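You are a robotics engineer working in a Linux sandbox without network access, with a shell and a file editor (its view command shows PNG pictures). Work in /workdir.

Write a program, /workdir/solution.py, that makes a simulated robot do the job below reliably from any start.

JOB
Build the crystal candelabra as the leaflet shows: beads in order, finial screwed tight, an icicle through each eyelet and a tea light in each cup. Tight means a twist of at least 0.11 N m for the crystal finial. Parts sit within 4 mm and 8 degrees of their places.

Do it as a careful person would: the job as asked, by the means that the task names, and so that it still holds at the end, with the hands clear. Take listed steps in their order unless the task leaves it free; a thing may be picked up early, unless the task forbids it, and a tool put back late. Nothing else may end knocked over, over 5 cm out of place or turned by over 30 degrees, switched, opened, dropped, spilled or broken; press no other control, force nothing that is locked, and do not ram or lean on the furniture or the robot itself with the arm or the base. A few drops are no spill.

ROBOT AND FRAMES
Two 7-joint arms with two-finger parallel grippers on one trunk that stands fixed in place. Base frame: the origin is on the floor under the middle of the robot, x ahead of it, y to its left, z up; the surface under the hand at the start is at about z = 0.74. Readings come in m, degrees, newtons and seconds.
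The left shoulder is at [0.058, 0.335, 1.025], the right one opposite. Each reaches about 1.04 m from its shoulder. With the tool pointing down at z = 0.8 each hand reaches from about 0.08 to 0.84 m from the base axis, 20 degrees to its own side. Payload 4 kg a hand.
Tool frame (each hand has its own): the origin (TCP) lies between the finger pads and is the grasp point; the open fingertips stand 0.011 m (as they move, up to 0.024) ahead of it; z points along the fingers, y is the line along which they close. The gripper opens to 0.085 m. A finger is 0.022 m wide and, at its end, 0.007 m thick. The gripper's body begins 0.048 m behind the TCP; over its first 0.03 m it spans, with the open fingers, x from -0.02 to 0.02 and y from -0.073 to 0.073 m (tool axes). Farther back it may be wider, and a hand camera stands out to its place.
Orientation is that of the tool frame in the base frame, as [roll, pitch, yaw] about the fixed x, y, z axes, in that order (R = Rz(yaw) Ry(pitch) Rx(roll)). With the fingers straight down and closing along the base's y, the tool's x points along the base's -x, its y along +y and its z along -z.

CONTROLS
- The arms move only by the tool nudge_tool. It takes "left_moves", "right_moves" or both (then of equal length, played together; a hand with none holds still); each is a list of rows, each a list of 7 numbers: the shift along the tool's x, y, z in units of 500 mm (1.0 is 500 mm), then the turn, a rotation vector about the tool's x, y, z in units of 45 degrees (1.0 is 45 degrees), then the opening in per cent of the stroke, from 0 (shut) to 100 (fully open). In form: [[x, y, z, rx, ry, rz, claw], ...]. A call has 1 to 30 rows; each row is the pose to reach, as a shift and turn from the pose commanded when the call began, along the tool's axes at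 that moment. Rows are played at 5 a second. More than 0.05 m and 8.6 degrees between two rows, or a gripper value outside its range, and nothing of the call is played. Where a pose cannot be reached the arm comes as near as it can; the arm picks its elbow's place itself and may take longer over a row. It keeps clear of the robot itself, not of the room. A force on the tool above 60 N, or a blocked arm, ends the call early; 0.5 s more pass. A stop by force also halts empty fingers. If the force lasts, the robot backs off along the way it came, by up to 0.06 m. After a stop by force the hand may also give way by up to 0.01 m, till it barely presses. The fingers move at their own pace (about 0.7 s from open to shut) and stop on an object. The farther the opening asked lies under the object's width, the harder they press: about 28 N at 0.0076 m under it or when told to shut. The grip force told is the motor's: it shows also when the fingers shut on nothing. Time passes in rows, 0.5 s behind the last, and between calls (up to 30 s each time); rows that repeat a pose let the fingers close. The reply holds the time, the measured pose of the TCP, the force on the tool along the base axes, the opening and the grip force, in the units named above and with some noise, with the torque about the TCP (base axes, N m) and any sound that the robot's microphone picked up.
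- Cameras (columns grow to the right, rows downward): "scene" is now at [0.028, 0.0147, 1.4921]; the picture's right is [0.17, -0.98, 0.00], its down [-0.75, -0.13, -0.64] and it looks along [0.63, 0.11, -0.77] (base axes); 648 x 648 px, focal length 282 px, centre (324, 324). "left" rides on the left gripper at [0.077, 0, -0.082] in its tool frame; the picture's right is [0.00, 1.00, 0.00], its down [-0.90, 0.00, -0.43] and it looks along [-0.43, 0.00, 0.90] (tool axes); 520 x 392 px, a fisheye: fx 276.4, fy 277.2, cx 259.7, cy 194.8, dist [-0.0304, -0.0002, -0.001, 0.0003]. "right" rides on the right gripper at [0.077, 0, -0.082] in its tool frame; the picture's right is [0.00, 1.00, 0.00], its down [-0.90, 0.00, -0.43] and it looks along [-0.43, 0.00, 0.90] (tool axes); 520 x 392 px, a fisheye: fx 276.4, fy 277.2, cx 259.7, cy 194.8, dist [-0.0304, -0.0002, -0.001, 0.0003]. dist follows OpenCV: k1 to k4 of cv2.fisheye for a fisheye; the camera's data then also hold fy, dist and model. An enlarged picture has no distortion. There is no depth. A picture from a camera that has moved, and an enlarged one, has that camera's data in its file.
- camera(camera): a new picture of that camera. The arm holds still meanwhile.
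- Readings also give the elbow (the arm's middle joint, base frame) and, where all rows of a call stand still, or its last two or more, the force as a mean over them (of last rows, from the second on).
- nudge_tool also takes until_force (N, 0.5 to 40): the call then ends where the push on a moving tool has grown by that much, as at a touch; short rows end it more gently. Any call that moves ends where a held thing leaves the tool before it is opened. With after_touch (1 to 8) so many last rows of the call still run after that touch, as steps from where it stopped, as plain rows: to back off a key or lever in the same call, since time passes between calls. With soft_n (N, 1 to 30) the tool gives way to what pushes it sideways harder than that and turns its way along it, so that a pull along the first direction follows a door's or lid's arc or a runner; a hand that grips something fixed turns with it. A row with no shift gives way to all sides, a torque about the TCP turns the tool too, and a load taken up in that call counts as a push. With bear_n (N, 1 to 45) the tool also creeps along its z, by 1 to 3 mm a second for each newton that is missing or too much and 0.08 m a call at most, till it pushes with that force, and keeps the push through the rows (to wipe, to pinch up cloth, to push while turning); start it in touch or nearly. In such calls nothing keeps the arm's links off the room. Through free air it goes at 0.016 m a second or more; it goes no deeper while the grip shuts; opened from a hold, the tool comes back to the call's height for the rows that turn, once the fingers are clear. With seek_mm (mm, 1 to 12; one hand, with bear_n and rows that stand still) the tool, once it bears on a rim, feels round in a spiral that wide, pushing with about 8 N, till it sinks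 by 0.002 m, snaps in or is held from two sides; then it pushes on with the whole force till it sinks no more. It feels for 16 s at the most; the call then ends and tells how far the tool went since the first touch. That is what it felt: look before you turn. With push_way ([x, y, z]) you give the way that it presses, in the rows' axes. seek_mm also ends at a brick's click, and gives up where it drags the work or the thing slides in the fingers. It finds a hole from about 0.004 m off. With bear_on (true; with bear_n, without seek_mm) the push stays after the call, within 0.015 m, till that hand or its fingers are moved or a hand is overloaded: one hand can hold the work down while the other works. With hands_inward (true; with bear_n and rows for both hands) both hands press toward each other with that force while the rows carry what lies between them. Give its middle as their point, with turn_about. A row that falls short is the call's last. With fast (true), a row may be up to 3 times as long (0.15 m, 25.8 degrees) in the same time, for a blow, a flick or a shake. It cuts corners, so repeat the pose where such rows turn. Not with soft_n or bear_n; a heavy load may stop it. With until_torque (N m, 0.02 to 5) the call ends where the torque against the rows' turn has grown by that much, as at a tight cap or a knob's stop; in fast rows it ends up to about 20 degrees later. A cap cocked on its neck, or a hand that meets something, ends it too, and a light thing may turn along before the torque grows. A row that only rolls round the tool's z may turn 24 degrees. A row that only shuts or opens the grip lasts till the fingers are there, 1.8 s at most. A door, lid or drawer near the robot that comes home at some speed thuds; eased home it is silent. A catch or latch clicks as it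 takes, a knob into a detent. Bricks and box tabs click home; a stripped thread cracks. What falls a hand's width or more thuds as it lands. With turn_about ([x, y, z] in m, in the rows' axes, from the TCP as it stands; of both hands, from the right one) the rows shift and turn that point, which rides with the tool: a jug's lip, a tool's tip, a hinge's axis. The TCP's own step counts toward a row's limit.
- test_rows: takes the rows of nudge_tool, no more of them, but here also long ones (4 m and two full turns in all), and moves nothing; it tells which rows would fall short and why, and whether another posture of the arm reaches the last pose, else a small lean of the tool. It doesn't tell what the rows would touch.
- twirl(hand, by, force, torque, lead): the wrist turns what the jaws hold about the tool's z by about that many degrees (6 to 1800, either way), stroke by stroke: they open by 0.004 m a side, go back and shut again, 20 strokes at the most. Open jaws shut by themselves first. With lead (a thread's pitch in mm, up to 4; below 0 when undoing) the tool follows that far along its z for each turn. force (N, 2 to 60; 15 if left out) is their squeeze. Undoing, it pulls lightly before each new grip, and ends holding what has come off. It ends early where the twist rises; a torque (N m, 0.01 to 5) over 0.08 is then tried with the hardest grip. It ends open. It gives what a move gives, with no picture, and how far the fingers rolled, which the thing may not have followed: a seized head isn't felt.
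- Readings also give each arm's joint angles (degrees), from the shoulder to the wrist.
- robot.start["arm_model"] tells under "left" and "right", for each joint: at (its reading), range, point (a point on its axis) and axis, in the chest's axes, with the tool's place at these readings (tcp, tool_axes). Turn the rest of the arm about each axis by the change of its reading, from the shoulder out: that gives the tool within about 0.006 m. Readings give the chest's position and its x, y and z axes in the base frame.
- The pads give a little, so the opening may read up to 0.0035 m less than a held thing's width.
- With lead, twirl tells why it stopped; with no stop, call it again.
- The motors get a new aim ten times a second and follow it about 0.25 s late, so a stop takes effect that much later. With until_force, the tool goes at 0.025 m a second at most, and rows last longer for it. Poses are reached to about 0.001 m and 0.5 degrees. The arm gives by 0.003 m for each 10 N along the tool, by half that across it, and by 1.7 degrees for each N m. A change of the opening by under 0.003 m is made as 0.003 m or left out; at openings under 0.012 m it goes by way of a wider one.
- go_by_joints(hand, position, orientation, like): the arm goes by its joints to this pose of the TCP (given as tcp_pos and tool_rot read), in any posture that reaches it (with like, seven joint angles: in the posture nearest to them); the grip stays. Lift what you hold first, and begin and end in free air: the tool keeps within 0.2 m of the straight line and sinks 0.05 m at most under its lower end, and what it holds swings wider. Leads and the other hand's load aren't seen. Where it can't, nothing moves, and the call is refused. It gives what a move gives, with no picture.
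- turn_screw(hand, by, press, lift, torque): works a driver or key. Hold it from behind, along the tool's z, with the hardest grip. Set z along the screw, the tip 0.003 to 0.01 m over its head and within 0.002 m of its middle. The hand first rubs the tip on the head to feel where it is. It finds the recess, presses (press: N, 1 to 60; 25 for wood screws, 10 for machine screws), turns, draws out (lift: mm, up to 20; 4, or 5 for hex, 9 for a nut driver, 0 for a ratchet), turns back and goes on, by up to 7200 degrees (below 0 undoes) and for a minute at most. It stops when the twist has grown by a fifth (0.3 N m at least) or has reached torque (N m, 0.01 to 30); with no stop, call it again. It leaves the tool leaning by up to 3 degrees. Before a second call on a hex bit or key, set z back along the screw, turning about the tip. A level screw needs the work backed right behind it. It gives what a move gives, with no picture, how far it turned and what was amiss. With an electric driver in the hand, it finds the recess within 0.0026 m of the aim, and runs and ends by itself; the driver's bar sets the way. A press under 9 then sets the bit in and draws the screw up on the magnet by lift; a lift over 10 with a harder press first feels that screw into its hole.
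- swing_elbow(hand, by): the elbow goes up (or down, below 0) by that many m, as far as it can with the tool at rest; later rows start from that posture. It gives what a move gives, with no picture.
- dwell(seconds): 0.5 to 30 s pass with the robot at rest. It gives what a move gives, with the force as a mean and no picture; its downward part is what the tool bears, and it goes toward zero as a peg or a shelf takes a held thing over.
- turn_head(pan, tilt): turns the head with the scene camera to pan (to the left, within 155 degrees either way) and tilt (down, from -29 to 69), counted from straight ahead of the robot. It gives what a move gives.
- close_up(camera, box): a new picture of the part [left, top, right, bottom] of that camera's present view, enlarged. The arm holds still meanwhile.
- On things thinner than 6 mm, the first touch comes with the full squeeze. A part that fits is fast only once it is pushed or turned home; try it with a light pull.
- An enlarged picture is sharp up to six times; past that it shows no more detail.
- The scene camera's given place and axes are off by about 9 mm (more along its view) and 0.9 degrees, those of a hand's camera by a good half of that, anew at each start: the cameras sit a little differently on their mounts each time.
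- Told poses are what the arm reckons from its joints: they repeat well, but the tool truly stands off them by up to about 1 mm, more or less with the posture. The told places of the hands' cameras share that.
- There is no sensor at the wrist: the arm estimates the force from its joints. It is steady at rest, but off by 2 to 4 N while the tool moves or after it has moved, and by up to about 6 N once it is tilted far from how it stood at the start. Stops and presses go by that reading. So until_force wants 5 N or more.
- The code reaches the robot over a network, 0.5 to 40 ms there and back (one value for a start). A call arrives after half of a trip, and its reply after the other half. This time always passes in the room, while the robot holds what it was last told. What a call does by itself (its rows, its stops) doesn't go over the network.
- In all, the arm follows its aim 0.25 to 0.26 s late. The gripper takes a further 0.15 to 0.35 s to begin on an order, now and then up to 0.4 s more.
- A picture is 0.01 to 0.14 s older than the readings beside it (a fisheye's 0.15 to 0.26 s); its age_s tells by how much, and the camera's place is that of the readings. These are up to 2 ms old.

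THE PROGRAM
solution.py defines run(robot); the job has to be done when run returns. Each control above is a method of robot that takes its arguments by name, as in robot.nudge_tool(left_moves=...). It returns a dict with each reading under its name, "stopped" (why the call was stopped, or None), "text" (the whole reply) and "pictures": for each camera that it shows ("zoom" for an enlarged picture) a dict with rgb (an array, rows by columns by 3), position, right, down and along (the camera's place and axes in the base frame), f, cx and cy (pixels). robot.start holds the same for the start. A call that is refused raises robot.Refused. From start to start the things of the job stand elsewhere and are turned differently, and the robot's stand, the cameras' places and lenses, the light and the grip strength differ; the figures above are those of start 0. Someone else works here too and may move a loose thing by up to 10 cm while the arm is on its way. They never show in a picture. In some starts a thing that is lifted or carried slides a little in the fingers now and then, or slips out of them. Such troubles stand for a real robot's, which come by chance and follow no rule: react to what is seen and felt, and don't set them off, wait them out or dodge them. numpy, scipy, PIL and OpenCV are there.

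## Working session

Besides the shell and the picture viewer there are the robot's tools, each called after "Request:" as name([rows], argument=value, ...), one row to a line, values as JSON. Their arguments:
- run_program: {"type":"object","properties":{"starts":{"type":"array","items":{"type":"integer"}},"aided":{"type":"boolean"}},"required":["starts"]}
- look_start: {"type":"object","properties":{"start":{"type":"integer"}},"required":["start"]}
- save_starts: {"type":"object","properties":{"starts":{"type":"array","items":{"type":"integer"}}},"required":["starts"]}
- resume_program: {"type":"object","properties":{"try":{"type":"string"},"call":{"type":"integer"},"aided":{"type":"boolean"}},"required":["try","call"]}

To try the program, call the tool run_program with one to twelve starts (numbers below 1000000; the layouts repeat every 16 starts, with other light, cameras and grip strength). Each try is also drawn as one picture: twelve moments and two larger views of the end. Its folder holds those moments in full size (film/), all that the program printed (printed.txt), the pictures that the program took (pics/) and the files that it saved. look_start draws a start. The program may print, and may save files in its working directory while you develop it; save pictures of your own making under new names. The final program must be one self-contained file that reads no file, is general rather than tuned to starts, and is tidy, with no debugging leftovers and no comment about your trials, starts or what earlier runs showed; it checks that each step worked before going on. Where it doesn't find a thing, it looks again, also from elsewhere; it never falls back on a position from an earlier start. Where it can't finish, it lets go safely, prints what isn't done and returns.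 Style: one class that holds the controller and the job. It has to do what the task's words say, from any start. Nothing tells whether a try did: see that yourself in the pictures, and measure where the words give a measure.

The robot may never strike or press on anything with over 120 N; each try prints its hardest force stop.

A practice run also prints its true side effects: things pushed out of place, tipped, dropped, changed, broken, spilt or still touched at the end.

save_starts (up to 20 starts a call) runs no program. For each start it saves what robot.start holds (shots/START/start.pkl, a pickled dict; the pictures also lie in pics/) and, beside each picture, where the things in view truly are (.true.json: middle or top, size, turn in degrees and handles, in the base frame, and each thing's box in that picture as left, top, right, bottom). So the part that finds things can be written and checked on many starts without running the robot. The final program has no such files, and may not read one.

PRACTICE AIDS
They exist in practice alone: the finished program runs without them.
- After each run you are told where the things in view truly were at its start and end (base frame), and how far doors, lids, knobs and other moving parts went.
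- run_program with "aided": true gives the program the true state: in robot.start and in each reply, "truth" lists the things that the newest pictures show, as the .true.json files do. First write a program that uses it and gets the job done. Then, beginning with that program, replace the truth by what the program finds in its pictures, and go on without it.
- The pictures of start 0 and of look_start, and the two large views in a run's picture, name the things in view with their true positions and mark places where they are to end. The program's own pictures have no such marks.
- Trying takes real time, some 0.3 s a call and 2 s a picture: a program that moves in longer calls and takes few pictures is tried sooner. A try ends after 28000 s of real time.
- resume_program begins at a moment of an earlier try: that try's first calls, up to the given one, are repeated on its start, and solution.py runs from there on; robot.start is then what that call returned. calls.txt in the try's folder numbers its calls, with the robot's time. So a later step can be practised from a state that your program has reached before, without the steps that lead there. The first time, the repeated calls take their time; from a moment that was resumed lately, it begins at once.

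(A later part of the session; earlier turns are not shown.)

```bash
cd /workdir && cat src/a_geometry.py src/b_shapes.py src/d_arm.py
```

```text
"""Builds the crystal candelabra of the leaflet with two arms and their cameras.

Things are found by fitting their shapes to the edges in pictures.  Each is gripped
in a way that leaves room both where it lies and where it goes, is measured again in
the hand, is lowered under a force limit and is looked at once more in its place.
Poses are 4 x 4 matrices in the base frame; shapes are written in millimetres.
"""
from collections import Counter
from contextlib import suppress
from functools import lru_cache
from itertools import combinations, islice, product
from types import SimpleNamespace

import cv2
import numpy as np
from scipy.optimize import least_squares
from scipy.spatial import cKDTree
from scipy.spatial.transform import Rotation

MM = 0.001
TABLE_TOP, MAT_TOP = 0.740, 0.748
MAT = np.array([0.16, 0.38])
UP = np.array([0.0, 0.0, 1.0])


# ---------------------------------------------------------------------- geometry

def unit(v):
    v = np.asarray(v, float)
    return v / np.maximum(np.linalg.norm(v, axis=-1, keepdims=True), 1e-12)


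def turn(vector):
    return cv2.Rodrigues(np.asarray(vector, float))[0]


def turn_vector(R):
    return Rotation.from_matrix(R).as_rotvec()


def about_y(degrees):
    return turn([0, np.radians(degrees), 0])


def about_z(degrees):
    return turn([0, 0, np.radians(degrees)])


def angle(a, b):
    return np.degrees(np.arccos(np.clip(unit(a) @ unit(b), -1, 1)))


def swing(a, b):
    """The shortest rotation that takes direction a to direction b."""
    axis = np.cross(a, b)
    if np.linalg.norm(axis) < 1e-9:
        axis = np.cross(a, [0.6, 0.8, 0.0])
    return turn(unit(axis) * np.radians(angle(a, b)))


def pose(position=(0, 0, 0), R=np.eye(3)):
    T = np.eye(4)
    T[:3, :3], T[:3, 3] = R, position
    return T


def inverse(T):
    return np.linalg.inv(T)


def apply(T, points):
    return np.asarray(points) @ T[:3, :3].T + T[:3, 3]


def shifted(T, by):
    return pose(T[:3, 3] + by, T[:3, :3])


def turned(T, R, centre):
    return pose(centre + R @ (T[:3, 3] - centre), R @ T[:3, :3])


def heading(T):
    return np.degrees(np.arctan2(T[1, 0], T[0, 0]))


def squared(T, like):
    """A pose of a four-sided thing, turned by quarters about its axis to be nearest to another."""
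    return T @ pose(R=about_z(90 * round(heading(inverse(T) @ like) / 90)))


def wrap(degrees, period=360):
    return (degrees + period / 2) % period - period / 2


def either_way(limit, step):
    return sorted(np.arange(-limit, limit + step / 2, step), key=abs)


def cross_box(origins, directions, low, high):
    """Where rays enter and leave a box."""
    directions = np.where(np.abs(directions) < 1e-9, 1e-9, directions)
    a, b = (low - origins) / directions, (high - origins) / directions
    near, far = np.minimum(a, b).T, np.maximum(a, b).T
    return np.maximum(np.maximum(near[0], near[1]), near[2]), np.minimum(np.minimum(far[0], far[1]), far[2])


# ------------------------------------------------------------------------ shapes
# A piece has edge samples (point, tangent, normals of the two faces, sharpness) and
# a solid that hides what is behind it.  Edges of sharpness 0 show only as an outline,
# those of sharpness 2 also through the thing's own glass.

def lathe(profile, at=(0, 0), step=1.5):
    """A body of revolution; its profile (radius, height, sharp) runs up the outside."""
    profile = np.array(profile, float)
    rz = profile[:, :2]
    sides = np.roll(rz, -1, 0) - rz
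    normals = unit(sides[:, ::-1] * [1, -1])

    def spun(pair, phi):
        return np.c_[pair[0] * np.cos(phi), pair[0] * np.sin(phi), np.full(len(phi), pair[1])]

    edges = []
    for i, (radius, _, sharp) in enumerate(profile):
        if radius > 0.8:
            phi = np.linspace(0, 2 * np.pi, max(8, int(2 * np.pi * radius / step)), endpoint=False)
            edges.append(np.c_[spun(rz[i], phi), spun((1, 0), phi + np.pi / 2), spun(normals[i - 1], phi),
                               spun(normals[i], phi), np.full(len(phi), sharp)])
        if normals[i, 0] > 0.05 and radius < 40:
            phi, half = np.linspace(0, 2 * np.pi, 40, endpoint=False), np.pi / 40
            count = max(1, round(np.linalg.norm(sides[i]) / step))
            for share in (np.arange(count) + 0.5) / count:
                edges.append(np.c_[spun(rz[i] + share * sides[i], phi), spun(unit(sides[i]), phi),
                                   spun(normals[i], phi - half), spun(normals[i], phi + half), 0 * phi])
    edges = np.vstack(edges)
    edges[:, :3] = (edges[:, :3] + [*at, 0]) * MM
    radius, low, high = rz[:, 0].max(), rz[:, 1].min(), rz[:, 1].max()
    section = np.zeros((int((high - low) * 4) + 3, int(radius * 6) + 3), np.uint8)
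    cv2.fillPoly(section, [np.round((rz - [0, low]) * 4 + [0, 1]).astype(np.int32)], 1)
    solid = SimpleNamespace(origin=np.array([*at, low]) * MM, section=cv2.erode(section, np.ones((3, 3))) > 0,
                            low=np.array([-radius, -radius, 0]) * MM,
                            high=np.array([radius, radius, high - low]) * MM)
    return edges, solid


def block(x, y, z, sharp=1, step=1.5, hollow=False):
    """A box between the given limits, or with hollow the mouth of a square hole."""
    limits = np.array([x, y, z], float)
    edges = []
    for along in range(3):
        a, b = (along + 1) % 3, (along + 2) % 3
        count = max(2, round(np.ptp(limits[along]) / step))
        for i, j in product((0, 1), repeat=2):
            if hollow and (along == 2 or (i if a == 2 else j) == 0):
                continue
            rows = np.zeros((count, 13))
            rows[:, along] = limits[along, 0] + np.ptp(limits[along]) * (np.arange(count) + 0.5) / count
            rows[:, [a, b, 3 + along, 6 + a, 9 + b, 12]] = limits[a, i], limits[b, j], 1, 2 * i - 1, 2 * j - 1, sharp
            edges.append(rows)
    edges = np.vstack(edges)
    edges[:, :3] *= MM
    low, high = limits[:, 0] + 0.3, limits[:, 1] - 0.3
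    return edges, None if hollow else SimpleNamespace(origin=np.zeros(3), section=None, low=low * MM, high=high * MM)


def square(half, z, **options):
    return block((-half, half), (-half, half), z, **options)


def around(radius, first):
    return [radius * about_z(first + 90 * i)[:2, 0] for i in range(4)]


def mirrored(lower, height):
    return lower + [(radius, height - z, sharp) for radius, z, sharp in lower[::-1]]


SOCKETS, EYELETS = around(77.5, 0), around(77.5, 45)
PROFILES = {
    "foot": [(6.2, 0, 1), (25, 0, 1), (25, 7, 1), (11, 26, 1), (7.2, 26, 1), (6.2, 25, 1)],
    "spacer": mirrored([(6.2, 1, 1), (7.2, 0, 1), (13, 0, 1), (14, 1, 1)], 10),
    "bead": mirrored([(6.2, 0.8, 1), (7, 0, 0), (9.5, 0, 0), (14.5, 4.5, 0), (16.5, 10.6, 0)], 28),
    "ball": mirrored([(6.2, 0.8, 0), (7, 0, 1), (11.5, 0, 0), (18.5, 5.7, 0), (21.3, 14.4, 0)], 38),
    "finial": [(0, 12, 0), (3.2, 12, 0), (3.2, 1, 1), (4.2, 0, 1), (11, 0, 1), (11, 14, 2), (8.7, 14, 0),
               (13.5, 21, 0), (13.6, 31.5, 0), (0.9, 51.5, 1), (0, 51.5, 0)],
    "icicle": [(0, 0, 0), (0.6, 0, 0), (1.2, 10, 0), (3.2, 48, 0), (6.4, 48, 0), (7.2, 49, 0), (7.2, 59, 0),
               (4, 63, 0), (0, 63, 0)],
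    "cup": [(0, 0, 0), (3.7, 0, 0), (5, 2, 0), (5, 13, 0), (9, 13, 1), (9, 19, 2), (22.5, 22, 0), (22.5, 25, 2),
            (22.5, 35, 2), (21, 35, 0), (20, 34, 1), (20, 25, 0), (0, 25, 0)],
    "light": [(0, 0, 0), (18.2, 0, 1), (18.9, 0.8, 0), (18.9, 17.8, 1), (17.2, 18, 1), (2, 18, 0), (2, 21, 0),
              (4, 26, 0), (2.5, 33, 0), (0.4, 39, 0), (0, 39, 0)],
    "socket": [(5.3, 0, 0), (9.7, 0, 1), (9.7, 15, 1), (6.6, 15, 1), (5.3, 13.7, 1)],
    "eyelet": [(4.2, 0, 0), (8.2, 0, 1), (8.2, 8, 1), (5.3, 8, 1), (4.2, 6.9, 1)],
    "hoop": [(77.5 + 3.2 * np.sin(a), 4 - 3.2 * np.cos(a), 0) for a in np.arange(12) * np.pi / 6],
    "stud": [(0, 169, 0), (2.75, 169, 0), (2.9, 181.5, 0), (1.8, 183, 1), (0, 183, 0)],
}


BLOCKS = {"mat": ((-160, 160), (-380, 380), (-8, 0)), "leaflet": ((0, 6), (-210, 210), (0, 310)),
          "icicle rack": ((-84, 84), (-25, 25), (0, 56)), "cup rack": ((-22, 22), (-135, 135), (0, 20))}


def pieces_of(kind):
    if kind in BLOCKS:
        return [block(*BLOCKS[kind], step=4)]
    if kind == "base":
        return [square(58, (0, 12.5), step=3), square(4, (12.5, 166)),
                lathe(PROFILES["stud"], step=0.7)]
    if kind == "crown":
        return ([square(13, (0, 18)), square(5.3, (17, 18), hollow=True), square(4.3, (16, 17), hollow=True),
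                 block((-68, 68), (-4.5, 4.5), (0, 8), step=3), block((-4.5, 4.5), (-68, 68), (0, 8), step=3),
                 lathe(PROFILES["hoop"], step=3)]
                + [lathe(PROFILES["socket"], at) for at in SOCKETS]
                + [lathe(PROFILES["eyelet"], at) for at in EYELETS])
    return [lathe(PROFILES[kind])]


def box_surface(low, high, step):
    axes = [np.linspace(a, b, int((b - a) / step) + 2) for a, b in zip(low, high)]
    points = np.stack(np.meshgrid(*axes), axis=-1).reshape(-1, 3)
    return points[((points == low) | (points == high)).any(1)]


@lru_cache(None)
def shape(kind):
    pieces = pieces_of(kind)
    edges, solids = np.vstack([edges for edges, _ in pieces]), [solid for _, solid in pieces if solid]
    faces = [box_surface(solid.low, solid.high, max(5 * MM, (solid.high - solid.low).max() / 36))
             for solid in solids if solid.section is None]
    points = np.vstack([edges[:, :3], *faces])
    centre = (points.min(0) + points.max(0)) / 2
    cloud = points[np.unique(np.round(points / (3 * MM)), axis=0, return_index=True)[1]]
    return SimpleNamespace(edges=edges, solids=solids, cloud=cloud, centre=centre,
                           radius=np.linalg.norm(points - centre, axis=1).max(), height=points[:, 2].max(),
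                           width=np.hypot(points[:, 0], points[:, 1]).max())


def thing(kind, T):
    return SimpleNamespace(kind=kind, T=T)


def middle(item):
    return apply(item.T, shape(item.kind).centre)


def without(things, item):
    return [other for other in things if other is not item]


def among(item, things):
    return any(other is item for other in things)


def cloud_of(things):
    return np.vstack([np.zeros((1, 3)), *(apply(item.T, shape(item.kind).cloud) for item in things)])


def tilt_of(item):
    return angle(item.T[:3, 2], UP)


def stood_up(item):
    """A nearly upright thing set quite upright about its middle."""
    return thing(item.kind, turned(item.T, swing(item.T[:3, 2], UP), middle(item)))


def fingertip(width):
    """How far the fingertips stand ahead of the TCP at this opening."""
    return 24.3 * MM - 57 * MM + np.sqrt((57 * MM) ** 2 - (width / 2 - 5.5 * MM) ** 2)


@lru_cache(None)
def hand_boxes(width):
    """The hand as boxes (low and high corner) in the tool frame; the first two are the pads."""
    w, tip = width / 2 / MM, fingertip(width) / MM
    finger = [((-11, w, tip - 38), (11, w + 7, tip)),
              ((-8, w, tip - 42), (8, w + 14, tip - 6)),
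              ((-16, w, tip - 56), (16, w + 32, tip - 39)),
              ((-20, min(w, 20), -94), (20, max(w + 32, 58), tip - 50)),
              ((-20, 0, -94), (20, 74, tip - 78))]
    boxes = []
    for (x0, y0, z0), (x1, y1, z1) in finger:
        boxes += [((x0, y0, z0), (x1, y1, z1)), ((x0, -y1, z0), (x1, -y0, z1))]
    boxes += [((-20, -44, -102), (20, 44, -48)), ((-38, -38, -330), (38, 38, -100)),
              ((-58, -19, -123), (-30, 19, -83)), ((63, -15, -117), (100, 15, -80)),
              ((30, -8, -130), (70, 8, -102)), ((30, -54, -172), (82, 54, -138))]
    return np.array(boxes, float) * MM


# -------------------------------------------------------------------------- arms

SIDE, OTHER = {"left": 1, "right": -1}, {"left": "right", "right": "left"}
DOWN = np.diag([-1.0, 1.0, -1.0])
CAMERA = pose((0.077, 0, -0.082), about_y(-25.5) @ about_z(90))
STROKE = 0.085
UPPER_ARM, FOREARM, WRIST = 0.4208, 0.3143, 0.3095
CORNERS = np.array(list(product((False, True), repeat=3)))
ELBOW_TO_LEFT = np.radians(8)


def tool_turn(azimuth, lean=0.0):
    """Fingers down with the camera facing this azimuth, then leaned that way."""
    return about_z(azimuth) @ about_y(-lean) @ DOWN


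def tilt_and_yaw(R):
    tilt = swing(-UP, R[:, 2])
    return turn_vector(tilt), heading(tilt.T @ R @ DOWN)


def shoulder(hand):
    return np.array([0.06, 0.333 * SIDE[hand], 1.025])


def posture(hand, tools):
    """Stretch, elbow and joint angles of an arm for tool poses, its elbow up."""
    side, z, y = SIDE[hand], tools[..., :3, 2], tools[..., :3, 1]
    line = tools[..., :3, 3] - WRIST * z - shoulder(hand)
    stretch, way = np.linalg.norm(line, axis=-1, keepdims=True), unit(line)
    length = np.clip(stretch, 0.12, UPPER_ARM + FOREARM - MM)
    along = (UPPER_ARM ** 2 - FOREARM ** 2 + length ** 2) / (2 * length)
    left = unit(np.cross(UP, way))
    out = np.cos(ELBOW_TO_LEFT) * np.cross(way, left) + np.sin(ELBOW_TO_LEFT) * left
    upper = along * way + np.sqrt(UPPER_ARM ** 2 - along ** 2) * out
    fore = unit(length * way - upper)
    hinge2, hinge4, hinge6 = unit(np.cross(UP, upper)), unit(np.cross(upper, fore)), unit(np.cross(fore, z))

    def between(a, b, axis):
        return np.degrees(np.arctan2((np.cross(a, b) * axis).sum(-1), (a * b).sum(-1)))

    joints = [side * between(hinge2, np.array([0, 1, 0]), UP), between(UP, upper, hinge2),
              side * between(hinge2, hinge4, unit(upper)), between(upper, fore, hinge4),
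              side * between(hinge4, hinge6, fore), between(fore, z, hinge6), side * between(-hinge6, y, z)]
    return SimpleNamespace(stretch=stretch[..., 0], elbow=shoulder(hand) + upper, joints=joints,
                           ahead=(upper * np.cross(left, UP)).sum(-1))


def ease(hand, tools):
    """How far the arm is from its limits, in degrees or the like; below 0 it is beyond them."""
    arm = posture(hand, tools)
    across = np.linalg.norm((tools[..., :3, 3] - WRIST * tools[..., :3, 2] - shoulder(OTHER[hand]))[..., :2], axis=-1)
    return np.min([(0.722 - arm.stretch) * 500, (arm.stretch - 0.26) * 500, (arm.ahead - 0.03) * 200,
                   150 - np.abs(arm.joints[4]), 111 - arm.joints[5], arm.joints[5] - 15,
                   165 - np.abs(arm.joints[6]), (across - 0.3) * 200], axis=0)


def glide(start, goal, step=0.04, wind=None):
    """Poses along a straight line; wind is the turn about the vertical, else the shortest."""
    (tilt0, yaw0), (tilt1, yaw1) = tilt_and_yaw(start[:3, :3]), tilt_and_yaw(goal[:3, :3])
    wind = wrap(yaw1 - yaw0) if wind is None else wind
    shift = goal[:3, 3] - start[:3, 3]
    sweep = np.hypot(wind, np.degrees(np.linalg.norm(tilt1 - tilt0)))
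    count = max(1, int(np.ceil(max(np.linalg.norm(shift) / step, sweep / 7))))
    return [pose(start[:3, 3] + s * shift, turn(tilt0 + s * (tilt1 - tilt0)) @ tool_turn(yaw0 + s * wind))
            for s in np.arange(1, count + 1) / count]


def gap_to(T, boxes, cloud, enough=0.04):
    """The least gap between boxes on the tool and a cloud, up to enough; below 0 if a point is inside."""
    local, gap = cv2.transform(cloud[None], inverse(T)[:3]), enough
    local = local[:, cv2.inRange(local, boxes[:, 0].min(0) - gap, boxes[:, 1].max(0) + gap)[0] > 0]
    for low, high in boxes if local.size else ():
        near = cv2.inRange(local, low - gap, high + gap)[0] > 0
        if near.any():
            over = np.maximum(low - local[0, near], local[0, near] - high)
            gap = min(gap, (np.linalg.norm(np.maximum(over, 0), axis=1) + np.minimum(over.max(1), 0)).min())
    return gap


def box_corners(boxes):
    return np.where(CORNERS, boxes[:, None, 1], boxes[:, None, 0]).reshape(-1, 3)


def strain(hand, tools, usable):
    """What it costs an arm to work at the usable ones of these poses; infinite where it cannot."""
    lean, roll = np.degrees(np.arccos(np.clip(-tools[..., 2, 2], -1, 1))), np.abs(tools[..., 2, 1])
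    usable, cost = usable & (lean < 53) & (roll < 0.42), (lean / 40) ** 2 + 3 * roll
    spare = np.minimum(ease(hand, tools[usable]), 158 - np.abs(posture(hand, tools[usable]).joints[6]))
    cost[usable] += np.where(spare > 1, 2 * np.exp(-np.abs(spare) / 12), np.inf)
    return np.where(usable, cost, np.inf)


def eased(hand, T):
    """A pose leaned to or from the shoulder by as little as the arm needs."""
    axis = unit(np.cross(UP, shoulder(hand) - T[:3, 3]))
    options = np.array([turned(T, turn(axis * np.radians(lean)), T[:3, 3]) for lean in either_way(12, 3)])
    return options[np.argmax(np.minimum(ease(hand, options), 3))]


def way_out(hand, T, rise=0.02):
    """From a grip: the pose straight above it, and the one drawn back along the fingers from there."""
    lifted = shifted(T, UP * rise)
    return lifted, eased(hand, lifted @ pose((0, 0, -0.06)))


# ------------------------------------------------------------------------- grips

# The width between the pads, the band of a part's height that they press on, and how low they may reach.
BANDS = {"foot": (48.5, 0, 7, 1.5), "spacer": (27.6, 1, 9, 1.5), "bead": (32.5, 10.6, 17.4, 6),
         "ball": (42.8, 14.4, 23.6, 10), "crown": (26, 9, 18, 9.7), "finial": (26, 21, 31.5, 16),
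         "icicle": (14.4, 49, 59, 49.5), "cup": (45, 22, 35, 20), "light": (37.8, 1, 18, 11.5)}
PITCHES = [0] + [sign * pitch for pitch in (12, 24, 36, 45, 60, 75, 90, 105, 120, 135) for sign in (1, -1)]
# The tilts by way of which an overturned part is set upright.
STAGES = {"foot": (35, 126), "cup": (49, 90), "light": (90,)}
GAPE, NARROW, SQUEEZE, RELEASE = 14 * MM, 8 * MM, 5.5 * MM, 9 * MM


def girth(kind):
    return BANDS[kind][0] * MM


@lru_cache(None)
def padded_hand(width):
    """The hand's boxes with a margin all round, but for the tips of the pads."""
    margin = np.full((len(hand_boxes(width)), 3), 2.5 * MM)
    margin[:2], margin[2:4] = (0, 1.5 * MM, 0), 1.5 * MM
    return hand_boxes(width) + np.stack([-margin, margin], axis=1)


@lru_cache(None)
def grips(kind):
    """Tool poses in a part's frame, with their cost, the length of its axis that they leave free,
    and how far short of its seat they have to let go of it."""
    width, bottom, top, lowest = np.array(BANDS[kind]) * MM
    tip, boxes, found = fingertip(width), hand_boxes(width), []
    band = np.linspace(bottom, top, 30)[:, None] * UP
    lifts = (0, -3.5, 3) + (-9, -11, -13) * (kind == "icicle")
    for pitch, lift, aside in product(PITCHES, lifts, either_way(10, 2.5)):
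        R = about_y(pitch) @ DOWN
        corners = np.array([[-11 * MM, 0, tip], [11 * MM, 0, tip]]) @ R.T
        T = pose([aside * MM - corners[:, 0].mean(), 0, lowest + lift * MM - corners[:, 2].min()], R)
        x, _, z = apply(inverse(T), band).T
        inside = np.clip(np.minimum(11 * MM - np.abs(x), tip - z) / (3 * MM), 0, 1)
        hold = inside.mean() * max(1.0, (top - bottom) / (8 * MM))
        if hold > 0.28 and gap_to(T, boxes[4:], shape(kind).cloud) > 3 * MM:
            enter, leave = cross_box(inverse(T)[:3, 3], R[2], boxes[4:, 0] - 9 * MM, boxes[4:, 1] + 9 * MM)
            cost = 2 * max(0.0, 1 - hold) + abs(inside @ x) / inside.sum() / (15 * MM) + abs(pitch) / 90 + abs(lift) / 20
            found.append(SimpleNamespace(T=T, pitch=pitch, lift=lift, cost=cost, short=-lift * MM * (lift < -4),
                                         free=enter[leave > enter].min(initial=1.0)))
    return found


def spins(kind, T, step=15):
    """The poses in which a part is the same as at T."""
    if kind != "crown":
        T = pose(T[:3, 3], about_z(np.degrees(np.arctan2(T[1, 2], T[0, 2]))) @ about_y(angle(T[:3, 2], UP)))
    return np.array([T @ pose(R=about_z(yaw)) for yaw in range(0, 360, 90 if kind == "crown" else step)])


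def upturned(item):
    return item.T @ pose(UP * shape(item.kind).height, about_y(180))


def rise_of(item):
    """How far a part is lifted straight up: an icicle has to leave its rack."""
    return 0.056 if item.kind == "icicle" and tilt_of(item) < 30 else 0.02


def centred(kind, grip):
    """A part's pose in the tool frame once the pads have pushed it into their middle."""
    band = apply(grip, UP * np.mean(BANDS[kind][1:3]) * MM)
    grip = turned(grip, swing(grip[:3, 2], grip[:3, 2] * [1, 0, 1]), band)
    return shifted(grip, -band * [0, 1, 0])


def cheapest(options, costs, extra, limit):
    """The option whose cost and extra cost together are the least under a limit, and that sum."""
    best = None
    for i in np.argsort(costs):
        if costs[i] >= limit - 0.05:
            break
        total = costs[i] + extra(options[i])
        if total < limit:
            best, limit = options[i], total
    return best, limit


class Trouble(Exception):
    """A step did not go as meant; the job looks again and tries anew until a step's troubles weigh too much."""

    def __init__(self, text, weight=2):
        super().__init__(text)
        self.weight = weight
```

```bash
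cd /workdir && cat src/c_vision.py src/c_wsearch.py
```

```text
# ------------------------------------------------------------------------ vision
# A view is an undistorted picture with its camera's pose and the hands that were in it.

def project(view, points):
    lens = np.array([[view.f, 0, view.centre[0]], [0, view.f, view.centre[1]], [0, 0, 1]]) @ inverse(view.T)[:3]
    points = np.asarray(points)
    if not points.size:
        return points[..., :2]
    scaled = cv2.transform(points.reshape(1, -1, 3), lens).reshape(points.shape)
    return scaled[..., :2] / np.maximum(scaled[..., 2:], 1e-6)


def sample(view, points, blur=0):
    """The colours at which points are seen; blur is a step in a pyramid of blurs."""
    if blur not in view.blurred:
        view.blurred[blur] = cv2.GaussianBlur(view.rgb, (0, 0), 0.8 * 1.5 ** blur)[::1 + blur // 2, ::1 + blur // 2].copy()
    pixels = (project(view, points) / (1 + blur // 2)).astype(np.float32)
    colours = cv2.remap(view.blurred[blur], pixels, None, cv2.INTER_LINEAR, borderMode=cv2.BORDER_REPLICATE)
    return colours.astype(np.float32)


def in_picture(view, points, margin=3):
    pixels = project(view, points)
    return ((pixels > margin) & (pixels < np.array(view.rgb.shape[1::-1]) - margin)).all(-1)


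def behind_things(points, eye, things):
    hidden = np.zeros(len(points), bool)
    length = np.linalg.norm(eye - points, axis=1)
    rays = (eye - points) / length[:, None]
    for item in things:
        form = shape(item.kind)
        if not (np.linalg.norm(np.cross(middle(item) - points, rays), axis=1) < form.radius).any():
            continue
        starts, ways = apply(inverse(item.T), points), rays @ item.T[:3, :3]
        for solid in form.solids:
            enter, leave = cross_box(starts - solid.origin, ways, solid.low, solid.high)
            enter = np.maximum(enter, 0.5 * MM)
            hit = np.flatnonzero((leave > enter) & (enter < length) & ~hidden)
            if solid.section is not None and len(hit):
                steps = np.linspace(0, 1, int((leave - enter)[hit].max() / (1.2 * MM)) + 2)
                reach = enter[hit, None] + (leave - enter)[hit, None] * steps
                p = (starts[hit, None] - solid.origin + ways[hit, None] * reach[..., None]) * (4 / MM)
                rows, columns = (p[..., 2] + 1.5).astype(int), (np.hypot(p[..., 0], p[..., 1]) + 0.5).astype(int)
                hit = hit[solid.section[rows, columns].any(1)]
            hidden[hit] = True
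    return hidden


def behind_hands(points, eye, hands, margin=1.2 * MM):
    hidden = np.zeros(len(points), bool)
    for T, width in hands:
        starts, end = apply(inverse(T), points), apply(inverse(T), eye)
        boxes = hand_boxes(width)
        enter, leave = cross_box(starts, end - starts, boxes[:, 0].min(0) - margin, boxes[:, 1].max(0) + margin)
        if not ((leave > np.maximum(enter, 0)) & (enter < 1)).any():
            continue
        for low, high in boxes:
            if np.linalg.norm(end - np.clip(end, low, high)) > 12 * MM:
                enter, leave = cross_box(starts, end - starts, low - margin, high + margin)
                hidden |= (leave > np.maximum(enter, 0)) & (enter < 1)
    return hidden


def outline(item, eye):
    """Points on the edges that a thing shows to an eye, and the direction across each."""
    edges = shape(item.kind).edges
    toward = apply(inverse(item.T), eye) - edges[:, :3]
    first, second = (edges[:, 6:9] * toward).sum(1) > 0, (edges[:, 9:12] * toward).sum(1) > 0
    edges = edges[(first != second) | (first + edges[:, 12] > 1)]
    points = apply(item.T, edges[:, :3])
    across = np.cross(edges[:, 3:6] @ item.T[:3, :3].T, unit(eye - points))
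    keep = (np.linalg.norm(across, axis=1) > 0.35) & (~behind_things(points, eye, [item]) | (edges[:, 12] > 1))
    return points[keep], unit(across[keep])


def seen_outline(item, view, others=(), near=None):
    eye = view.T[:3, 3]
    points, across = outline(item, eye)
    keep = in_picture(view, points)
    if near is not None:
        keep &= np.linalg.norm(points - near[0], axis=1) < near[1]
    points, across = points[keep], across[keep]
    keep = ~behind_hands(points, eye, view.hands) & ~behind_things(points, eye, [*others, *view.held])
    return points[keep], across[keep]


def find_edges(view, points, across, slack):
    """How far across each point the picture's edge lies, and how clear it is (0 to 1)."""
    rays = points - view.T[:3, 3]
    pixel = np.linalg.norm(rays, axis=1).mean() / view.f
    step = max(slack / 4, 0.7 * pixel)
    count = int(np.ceil(2.2 * slack / step)) + 2
    offsets = np.arange(-count, count + 1) * step
    blur = int(np.clip(np.log(0.7 * step / pixel / 0.8) / np.log(1.5), 0, 6))
    along = np.cross(across, unit(rays)) * max(0.5 * MM, 1.5 * step)
    line = points[:, None] + across[:, None] * offsets[:, None]
    strips = np.stack([np.sqrt(sample(view, line + k * along[:, None], blur) + 8) for k in (-1, 0, 1)])
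    mean = strips.mean(0)
    slope = np.linalg.norm(mean[:, 2:] - mean[:, :-2], axis=2)
    strength = np.maximum(slope - 0.25 * np.linalg.norm(strips[2] - strips[0], axis=2)[:, 1:-1], 0)
    left, centre, right = slope[:, :-2], slope[:, 1:-1], slope[:, 2:]
    clear = strength[:, 1:-1] ** 2 / (strength[:, 1:-1] ** 2 + 0.45 ** 2) * ((centre >= left) & (centre > right))
    place = offsets[2:-2] + step * np.clip((right - left) / (2 * (2 * centre - left - right) + 1e-6), -0.5, 0.5)
    best = np.argmax(clear * np.exp(-0.5 * (place / slack) ** 2), axis=1)
    rows = np.arange(len(points))
    return place[rows, best], clear[rows, best]


def leeway(shift, degrees, R=np.eye(3)):
    """The stiffness of a guess that may be off by so much along and about the axes R."""
    axes = np.kron(np.eye(2), R)
    return axes @ np.diag(np.r_[np.ones(3) / shift, np.ones(3) / np.radians(degrees)] ** 2) @ axes.T


FREE, UPRIGHT = leeway(10 * MM, 20), leeway([10 * MM, 10 * MM, MM], [0.001, 0.001, 20])


def fit(item, views, others=(), slack=2 * MM, finest=0.4 * MM, stiffness=FREE, near=None):
    """Moves a thing onto the edges in the views; its score is the share of them that is found."""
    result = thing(item.kind, item.T.copy())
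    moved = np.zeros(6)
    rounds = max(1, int(np.ceil(np.log(slack / finest) / np.log(1.35))))
    for width in [slack, *np.geomspace(slack, finest, rounds + 1), finest]:
        centre, rows, misses, weights = middle(result), [], [], []
        for view in views:
            points, across = seen_outline(result, view, others, near)
            if len(points) > 5:
                miss, clear = find_edges(view, points, across, width)
                rows.append(np.c_[across, np.cross(points - centre, across)])
                misses.append(miss)
                weights.append(clear)
        if not rows:
            result.score, result.count = 0.0, 0
            return result
        rows, misses, weights = np.vstack(rows), np.concatenate(misses), np.concatenate(weights)
        change = np.zeros(6)
        for _ in range(4):
            agree = weights * np.exp(-0.5 * ((misses - rows @ change) / width) ** 2)
            weighted = rows.T * agree / (2 * width) ** 2
            change = np.linalg.solve(weighted @ rows + stiffness, weighted @ misses - stiffness @ moved)
        moved += change
        result.T = shifted(turned(result.T, turn(change[3:]), centre), change[:3])
    result.score, result.count = agree.mean(), len(agree)
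    return result


def fisheye_rays(picture, pixels):
    flat = (pixels + 0.5 - [picture["cx"], picture["cy"]]) / [picture["f"], picture["fy"]]
    bent = theta = np.linalg.norm(flat, axis=1)
    for _ in range(6):
        theta = bent / np.polyval([*picture["dist"][::-1], 1], theta ** 2)
    return np.c_[unit(flat) * np.sin(theta)[:, None], np.cos(theta)]


def fisheye_pixels(picture, local):
    theta = np.arctan2(np.linalg.norm(local[..., :2], axis=-1), local[..., 2])
    bent = theta * np.polyval([*picture["dist"][::-1], 1], theta ** 2)
    return unit(local[..., :2]) * bent[..., None] * [picture["f"], picture["fy"]] + [picture["cx"], picture["cy"]]


def told_pose(picture):
    axes = np.c_[picture["right"], picture["down"], picture["along"]]
    return pose(picture["position"], Rotation.from_matrix(axes).as_matrix())


def mounting_error(pictures):
    """The pose of a hand camera in its told frame that makes rays to the same spots meet, and those spots."""
    sift, matcher = cv2.SIFT_create(1500, contrastThreshold=0.02), cv2.BFMatcher()
    told = np.array([told_pose(picture) for picture in pictures])
    rays, marks, pairs = [], [], []
    for picture in pictures:
        grey = cv2.resize(cv2.cvtColor(picture["rgb"], cv2.COLOR_RGB2GRAY), None, fx=2, fy=2,
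                          interpolation=cv2.INTER_CUBIC)
        spots, described = sift.detectAndCompute(grey, None)
        small = [i for i, spot in enumerate(spots) if spot.size < 24]
        rays.append(fisheye_rays(picture, np.array([spots[i].pt for i in small]) / 2 - 0.375))
        marks.append(described[small])
    for i, j in combinations(range(len(pictures)), 2):
        if np.linalg.norm(told[i, :3, 3] - told[j, :3, 3]) > 0.03:
            pairs += [(i, j, *rays[i][a.queryIdx], *rays[j][a.trainIdx])
                      for a, b in matcher.knnMatch(marks[i], marks[j], k=2) if a.distance < 0.75 * b.distance]

    def meeting(error, pairs):
        cameras = told @ pose(error[:3], turn(error[3:]))
        one, two = cameras[pairs[:, 0].astype(int)], cameras[pairs[:, 1].astype(int)]
        a = np.einsum("nij,nj->ni", one[:, :3, :3], pairs[:, 2:5])
        b = np.einsum("nij,nj->ni", two[:, :3, :3], pairs[:, 5:8])
        between, normal = two[:, :3, 3] - one[:, :3, 3], np.cross(a, b)
        ta, tb = np.cross(between, a), np.cross(between, b)
        miss = (between * normal).sum(1) / np.sqrt((ta ** 2).sum(1) + (tb ** 2).sum(1))
        depth = np.minimum((ta * normal).sum(1), (tb * normal).sum(1)) / ((normal ** 2).sum(1) + 1e-12)
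        reach = (tb * normal).sum(1) / ((normal ** 2).sum(1) + 1e-12)
        return miss, depth, one[:, :3, 3] + reach[:, None] * a, np.linalg.norm(normal, axis=1)

    pairs, error = np.array(pairs), np.zeros(6)
    miss, depth, _, _ = meeting(error, pairs)
    pairs = pairs[(np.abs(miss) < 0.06) & (depth > 0.18) & (depth < 2)]
    for spread in (0.01, 0.003, 0.001):
        error = least_squares(lambda e: meeting(e, pairs)[0] / spread, error, loss="cauchy", x_scale=0.01).x
    miss, _, spots, parallax = meeting(error, pairs)
    return pose(error[:3], turn(error[3:])), spots[(np.abs(miss) < 0.002) & (parallax > 0.15)]


def top_view(view, frame, xs, ys, blur=0):
    """The picture laid onto the x-y plane of a frame, and where it holds anything."""
    grid = (frame[:3, 3] + xs[:, None] * frame[:3, 0] + ys[:, None, None] * frame[:3, 1]).astype(np.float32)
    coarse = grid[2::5, 2::5]
    free = ~behind_hands(coarse.reshape(-1, 3), view.T[:3, 3], view.hands, 3 * MM).reshape(coarse.shape[:2])
    free = cv2.resize((free & in_picture(view, coarse, 6)).astype(np.uint8), grid.shape[1::-1])
    return sample(view, grid, blur), free > 0


def warmth(rgb):
    """Near 0 for grey and white, about 0.25 for wood, below 0 for teal."""
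    return (rgb[..., 0] - rgb[..., 2]) / (rgb[..., 0] + rgb[..., 2] + 10)



def mat_in(view):
    """The pose of the dark rectangle that has wood all round it, or None."""
    step, best = 4 * MM, (0.0, None)
    xs, ys = np.arange(0.1, 1.1, step), np.arange(-0.9, 0.9, step)
    inner = np.round(2 * MAT[::-1] / step).astype(int)
    template = np.pad(np.pad(np.zeros(inner - 14), 7, constant_values=-1), 7, constant_values=1).astype(np.float32)
    template[template < 0] *= (template > 0).sum() / (template < 0).sum()
    for yaw in np.arange(-30, 30.1, 1.0):
        frame = pose(UP * MAT_TOP, about_z(yaw))
        rgb = sample(view, apply(frame, np.stack([*np.meshgrid(xs, ys), np.zeros((len(ys), len(xs)))], axis=-1)))
        contrast = cv2.matchTemplate(warmth(rgb), template, cv2.TM_CCORR) / (template > 0).sum()
        _, score, _, corner = cv2.minMaxLoc(contrast)
        if score > best[0]:
            centre = np.array([xs[0], ys[0]]) + step * (corner + (np.array(template.shape[::-1]) - 1) / 2)
            best = (score, frame @ pose([*centre, 0]))
    return best[1] if best[0] > 0.07 else None


# ------------------------------------------------------------------------ search

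CELL, LAYER = 2 * MM, 4 * MM
XS, YS = np.arange(-0.26, 0.32, CELL), np.arange(-0.58, 0.62, CELL)
# The layers of the table and the mat, and those of the tops of the base and the racks.
FLOORS, TOPS = (0, 2), (5, 7, 16)
# The tilts at which each kind comes to rest: the usual ones, and those after a fall.
RESTS = {"icicle rack": (0,), "cup rack": (0,), "crown": (0,), "light": (0, 20), "bead": (0,), "cup": (0, 30, 50, 67),
         "foot": (0, 20), "spacer": (0, 25), "finial": (90,), "ball": (), "icicle": ()}
FALLEN = {"light": (70, 90, 110, 135), "bead": (45, 90), "cup": (90, 160, 180), "foot": (126, 180), "spacer": (90,),
          "finial": (0, 70, 110), "ball": (0, 45, 90), "icicle": (86,)}
EITHER_END = ("bead", "ball", "spacer")
ROUND = {"bead": 14 * MM, "ball": 19 * MM, "cup": 30 * MM}
YAWS = {"crown": np.arange(0, 90, 6), "base": np.arange(0, 90, 3), "icicle rack": (-3, 0, 3), "cup rack": (-2, 0, 2)}
TINTS = {"bead": (0.12, 1), "icicle": (0.12, 1), "light": (-1, 0.12), "icicle rack": (-1, 0.12), "cup rack": (-1, 0.12)}


def edge_layers(views, frame):
    """For level planes from the table up: the edge directions that the views agree on."""
    heights = TABLE_TOP + LAYER * np.arange(21)
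    sums = np.zeros((len(heights), len(YS), len(XS), 3), np.float32)
    plane = pose([*frame[:2, 3], MAT_TOP + 15 * MM], frame[:3, :3])
    for view in views:
        eye = apply(inverse(plane), view.T[:3, 3])
        corners = (np.array(list(product((0, view.rgb.shape[1]), (0, view.rgb.shape[0])))) - view.centre) / view.f
        rays = np.c_[corners, np.ones(4)] @ (plane[:3, :3].T @ view.T[:3, :3]).T
        spots = eye[:2] + rays[:, :2] * eye[2] / np.maximum(-rays[:, 2:], 0.3)
        low = np.max([spots.min(0), eye[:2] - 1.3 * eye[2], [XS[0] - 0.03, YS[0] - 0.03]], axis=0)
        high = np.min([spots.max(0), eye[:2] + 1.3 * eye[2], [XS[-1] + 0.03, YS[-1] + 0.03]], axis=0)
        if (high - low).min() < 0.02:
            continue
        us, vs = np.arange(low[0], high[0], MM), np.arange(low[1], high[1], MM)
        rgb, valid = top_view(view, plane, us, vs, blur=1)
        dx, dy = (cv2.Sobel(np.sqrt(rgb + 8), -1, *order) / 8 for order in ((1, 0), (0, 1)))
        tensor = [cv2.transform(part, np.ones((1, 3))) for part in (dx * dx - dy * dy, 2 * dx * dy, dx * dx + dy * dy)]
        tensor = cv2.GaussianBlur(cv2.merge(tensor), (0, 0), 1)
        steep = eye[2] ** 2 / (eye[2] ** 2 + (us - eye[0]) ** 2 + (vs[:, None] - eye[1]) ** 2)
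        field = np.dstack([tensor[..., :2] / (tensor[..., 2:] + 0.2 ** 2), np.ones(valid.shape)])
        field = (field * (valid * steep ** 3)[..., None]).astype(np.float32)
        for total, height in zip(sums, heights):
            scale = 1 - (height - plane[2, 3]) / eye[2]
            corner = (eye[:2] + scale * (low - eye[:2]) - [XS[0], YS[0]]) / CELL
            start = np.clip(corner, 0, total.shape[1::-1]).astype(int)
            part = total[start[1]:start[1] + len(vs), start[0]:start[0] + len(us)]
            if part.size:
                part += cv2.warpAffine(field, np.c_[np.eye(2) * scale * MM / CELL, corner - start], part.shape[1::-1])
        view.blurred.clear()
    return np.moveaxis(sums[..., :2] / (sums[..., 2:] + 0.05), -1, 1).copy()


@lru_cache(None)
def template(kind, tilt, yaw):
    """A pose at rest on the origin, and for its edges from above: cell, layer and direction."""
    form, R = shape(kind), about_z(yaw) @ about_y(tilt)
    T = pose(-np.r_[(R @ form.centre)[:2], (form.edges[:, :3] @ R[2]).min()], R)
    points, across = outline(thing(kind, T), UP * 0.4)
    low = np.flatnonzero(points[:, 2] < 14.4 * LAYER)
    chosen = np.random.default_rng(0).permutation(low)[:60]
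    twice = 2 * np.arctan2(across[chosen, 1], across[chosen, 0])
    return T, np.round(points[chosen] / [CELL, CELL, LAYER]).astype(int), np.c_[np.cos(twice), np.sin(twice)]


def guesses(layers, frame, kind, tilt, floors=FLOORS):
    """Likely poses of a kind at one tilt in edge layers, the likeliest first."""
    best, winner, options = np.zeros(layers.shape[2:], np.float32), np.zeros(layers.shape[2:], int), []
    for floor in FLOORS[1:] if kind in BLOCKS else floors:
        step = 360 if tilt in (0, 180) else 45 if tilt < 30 or kind in ("bead", "ball") else 15
        for yaw in YAWS.get(kind, range(0, 360, step)):
            T, cells, ways = template(kind, tilt, yaw)
            score = np.zeros_like(best)
            for (i, j, k), way in zip(cells, ways):
                if abs(i) < len(XS) and abs(j) < len(YS) and k + floor < len(layers):
                    target = score[max(0, -j):len(YS) - max(0, j), max(0, -i):len(XS) - max(0, i)]
                    for layer, weight in zip(layers[k + floor], way / len(ways)):
                        cv2.scaleAdd(layer[max(0, j):len(YS) + min(0, j), max(0, i):len(XS) + min(0, i)],
                                     weight, target, target)
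            winner[score > best] = len(options)
            np.maximum(best, score, out=best)
            options.append(shifted(T, UP * (TABLE_TOP + floor * LAYER - frame[2, 3])))
    rows, columns = np.nonzero((best == cv2.dilate(best, np.ones((13, 13)))) & (best > 0.15))
    order = np.argsort(-best[rows, columns])[:40]
    return [thing(kind, frame @ shifted(options[winner[j, i]], [XS[i], YS[j], 0]))
            for j, i in zip(rows[order], columns[order])]


def best_views(views, item, count):
    """The pictures of a thing from up to count places, steep ones first and well apart."""
    centre, radius, places = middle(item), shape(item.kind).radius, {}
    probes = centre + 0.6 * radius * np.array([[0, 0, 0], [1, 0, 0], [-1, 0, 0], [0, 1, 0], [0, -1, 0]])
    for view in views:
        seen = in_picture(view, probes)
        if seen.any():
            seen &= ~behind_hands(probes, view.T[:3, 3], view.hands)
            place = places.setdefault(tuple(np.round(view.T[:3, 3], 2)), SimpleNamespace(views=[], seen=False))
            place.views.append(view)
            place.seen |= seen
    ways = {eye: unit(eye - centre) for eye, place in places.items() if place.seen.sum() >= 3}
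    chosen = []
    while ways and len(chosen) < count:
        eye = max(ways, key=lambda eye: min([30, *(angle(ways[eye], way) for _, way in chosen)]) - 0.5 * angle(ways[eye], UP))
        chosen.append((eye, ways.pop(eye)))
    return [view for eye, _ in chosen for view in places[eye].views]


def tealness(item, views):
    """How teal a thing's outside looks: near 0 for grey, about 0.4 for the teal crystal."""
    cloud = shape(item.kind).cloud
    points = apply(item.T, cloud[cloud[:, 2] > 0.75 * shape(item.kind).height] if item.kind == "icicle" else cloud)
    points = (points + points.mean(0)) / 2
    colours = [sample(view, points[None], 1)[0][in_picture(view, points)] for view in views]
    colours = np.vstack([np.zeros((1, 3)), *colours])
    return float(np.median(-warmth(colours)))


def around_of(item, things, gap=0.06):
    """The other things that stand near enough to hide some of a thing."""
    return [other for other in things if other is not item and other.kind != "mat"
            and np.linalg.norm((middle(other) - middle(item))[:2]) < shape(other.kind).radius + shape(item.kind).radius + gap]


def find_axis(item, views, others, step):
    """Refits a thing with a round outline, starting from the directions of its axis that fit best."""
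    pivot, tried = UP * ROUND[item.kind], []
    for tilt in range(0, 91, step):
        for yaw in np.linspace(0, 360, max(1, round(360 / step * np.sin(np.radians(tilt)))), endpoint=False):
            R = about_z(yaw) @ about_y(tilt)
            tried.append(thing(item.kind, pose(apply(item.T, pivot) - R @ pivot, R)))
    tried.sort(key=lambda guess: -merit(guess, views, others, MM))
    fits = [fit(guess, views, others, MM, 0.5 * MM) for guess in tried[:6] + [item]]
    return max(fits, key=lambda found: merit(found, views, others, 0.5 * MM))


def find_lean(item, views, others):
    """Refits a thing, starting from leans to all sides."""
    leans = [np.eye(3)] + [turn(about_z(yaw)[:, 0] * np.radians(16)) for yaw in range(0, 360, 60)]
    fits = [fit(thing(item.kind, turned(item.T, R, middle(item))), views, others, 3 * MM) for R in leans]
    return max(fits, key=lambda found: merit(found, views, others, 0.5 * MM))


def merit(item, views, others, slack):
    """How many more of a thing's edge points meet an edge than would by chance."""
    total = 0.0
    for view in views:
        points, across = seen_outline(item, view, others)
        if len(points):
            miss, clear = find_edges(view, points, across, slack)
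            total += (clear * np.exp(-0.5 * (miss / slack) ** 2) - 0.35).sum()
    return total


def in_place(due, views, others, doubt=1):
    """A thing as it is seen, if that is upright and where it is due; else None.  Far views leave more doubt."""
    seen = fit(due, views, others, 3 * MM, stiffness=leeway(3 * MM, 5))
    off = (middle(seen) - middle(due)) / [3.5 * MM, 3.5 * MM, 6 * MM]
    return seen if seen.score > 0.38 and max(np.linalg.norm(off), tilt_of(seen) / 7) < doubt else None


def floor_under(points, mat, rim=2 * MM):
    """The height of the mat or the table under points."""
    return np.where((np.abs(apply(inverse(mat), points)[..., :2]) < MAT + rim).all(-1), MAT_TOP, TABLE_TOP)


def hovering(item, mat):
    """How far a thing is over the mat or the table; the mat's edge is given the benefit of the doubt."""
    points = cloud_of([item])[1:]
    return np.clip(0, *((points[:, 2] - floor_under(points, mat, rim)).min() for rim in (3 * MM, -3 * MM)))


def settled(item, mat, within=4.5 * MM):
    """A thing that was seen to be nearly on the mat, the table or its rack, set right on it."""
    gap = hovering(item, mat) - 8 * MM * (item.kind == "icicle" and tilt_of(item) < 30)
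    return thing(item.kind, shifted(item.T, -UP * gap * (abs(gap) < within)))


def overlaps(item, things, margin):
    """Whether a thing's middle lies in another, seen from above."""
    for other in things:
        offset = apply(inverse(other.T), middle(item))
        if other.kind == "leaflet":
            if offset[0] > -8 * MM and abs(offset[1]) < BLOCKS["leaflet"][1][1] * MM:
                return True
        elif other.kind in BLOCKS or other.kind == "base":
            cloud = shape(other.kind).cloud
            if ((offset > cloud.min(0) - margin) & (offset < cloud.max(0) + margin))[:2].all():
                return True
        elif (np.linalg.norm((middle(other) - middle(item))[:2]) < 0.75 * shape(other.kind).width + margin
              and abs(middle(other)[2] - middle(item)[2]) < 0.05):
            return True
    return False


def search(views, layers, mat, wanted, known, earlier):
    """Finds up to the wanted number of each kind: where they were, as they mostly rest, in any way, on other things."""
    def fresh(kind, tilts, count, floors=FLOORS):
        taken = found + known * (floors == FLOORS)
        for tilt in tilts:
            yield from islice((guess for guess in guesses(layers, mat, kind, tilt, floors)
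                               if not overlaps(guess, taken, 2 * MM)), count)

    parts, found = [item for item in known if item.kind in FALLEN], []
    rounds = [(0.55, lambda kind, _: [item for item in earlier if item.kind == kind]),
              (0.60, lambda kind, count: fresh(kind, RESTS[kind], count + 3)),
              (0.48, lambda kind, count: fresh(kind, RESTS[kind] + FALLEN.get(kind, ()), count + 6)),
              (0.48, lambda kind, count: fresh(kind, RESTS[kind] + FALLEN.get(kind, ()), count + 3, TOPS))]
    for (least, candidates), kind in product(rounds, RESTS):
        missing, fits = wanted.get(kind, 0) - sum(item.kind == kind for item in found), []
        for guess in candidates(kind, missing) if missing else ():
            item = examined(guess, views, mat, known + found)
            if item is not None and item.score > least and not overlaps(item, parts + found, 0):
                rivals = [other for other in fits if overlaps(item, [other], 0)]
                if all(item.score > other.score for other in rivals):
                    fits = [other for other in fits if not among(other, rivals)] + [item]
            if sum(item.score > 0.76 for item in fits) >= missing:
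                break
        found += sorted(fits, key=lambda item: -item.score)[:missing]
    return [settled(stood_up(item) if tilt_of(item) < 7 and item.kind != "crown" else item, mat, 10 * MM)
            for item in found]


def examined(guess, views, mat, things):
    """A guess fitted to its best pictures, scoring more if it rests as usual; None if it cannot be that thing."""
    seen, others = best_views(views, guess, 4), around_of(guess, things, 0.02)
    low, high = TINTS.get(guess.kind, (-0.13, 0.12))
    if not seen or not low < tealness(guess, seen) < high:
        return None
    item = fit(guess, seen, others, 2.5 * MM, 0.7 * MM)
    if item.kind in ROUND and 0.42 < item.score < 0.66:
        item = fit(find_axis(item, best_views(views, item, 3), others, 18), seen, others, MM, 0.7 * MM)
    support = item.score * item.count
    item.score += 0.1 * any(abs(tilt_of(item) - tilt) < 12 for tilt in RESTS[item.kind])
    item.score -= 0.15 * (abs(hovering(item, mat)) > 10 * MM)
    return item if support > 60 else None


def icicles_in(rack, views):
    """The icicles that hang in their rack."""
    found = []
    for x in (-63, -21, 21, 63):
        guess = thing("icicle", rack.T @ pose(np.array([x, 0, 8]) * MM))
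        seen = best_views(views, guess, 4)
        if tealness(guess, seen) > 0.12:
            found.append(fit(guess, seen, [rack], stiffness=leeway([3 * MM, 3 * MM, 1e-5], 0.001)))
    return found


def leaflet_in(points, mat, views):
    """The leaning leaflet behind the mat, from points in space, in a list that is empty if there is none."""
    lean = np.radians(30)
    x, y, z = apply(inverse(mat), points).T
    keep = (x > MAT[0]) & (x < 0.45) & (np.abs(y + 0.05) < 0.42) & (z > 0.012) & (z < 0.27)
    foot, y = (x - (z + MAT_TOP - TABLE_TOP) * np.tan(lean))[keep], y[keep]
    if len(y) < 60:
        return []
    line = [np.median(foot), 0]
    for spread in (0.01, 0.002):
        line = least_squares(lambda q: (foot - q[0] - q[1] * y) / spread, line, loss="cauchy").x
    y = y[np.abs(foot - line[0] - line[1] * y) < 3 * MM]
    centre = np.percentile(y, [0.5, 99.5]).mean()
    R = about_z(-np.degrees(np.arctan(line[1]))) @ turn([0, lean, 0])
    T = mat @ pose([line[0] + line[1] * centre, centre, TABLE_TOP - MAT_TOP], R)
    return [fit(thing("leaflet", T), views, (), 8 * MM, 2 * MM, leeway([0.002, 0.03, 0.002], [0.1, 0.1, 0.5], T[:3, :3]))]
```

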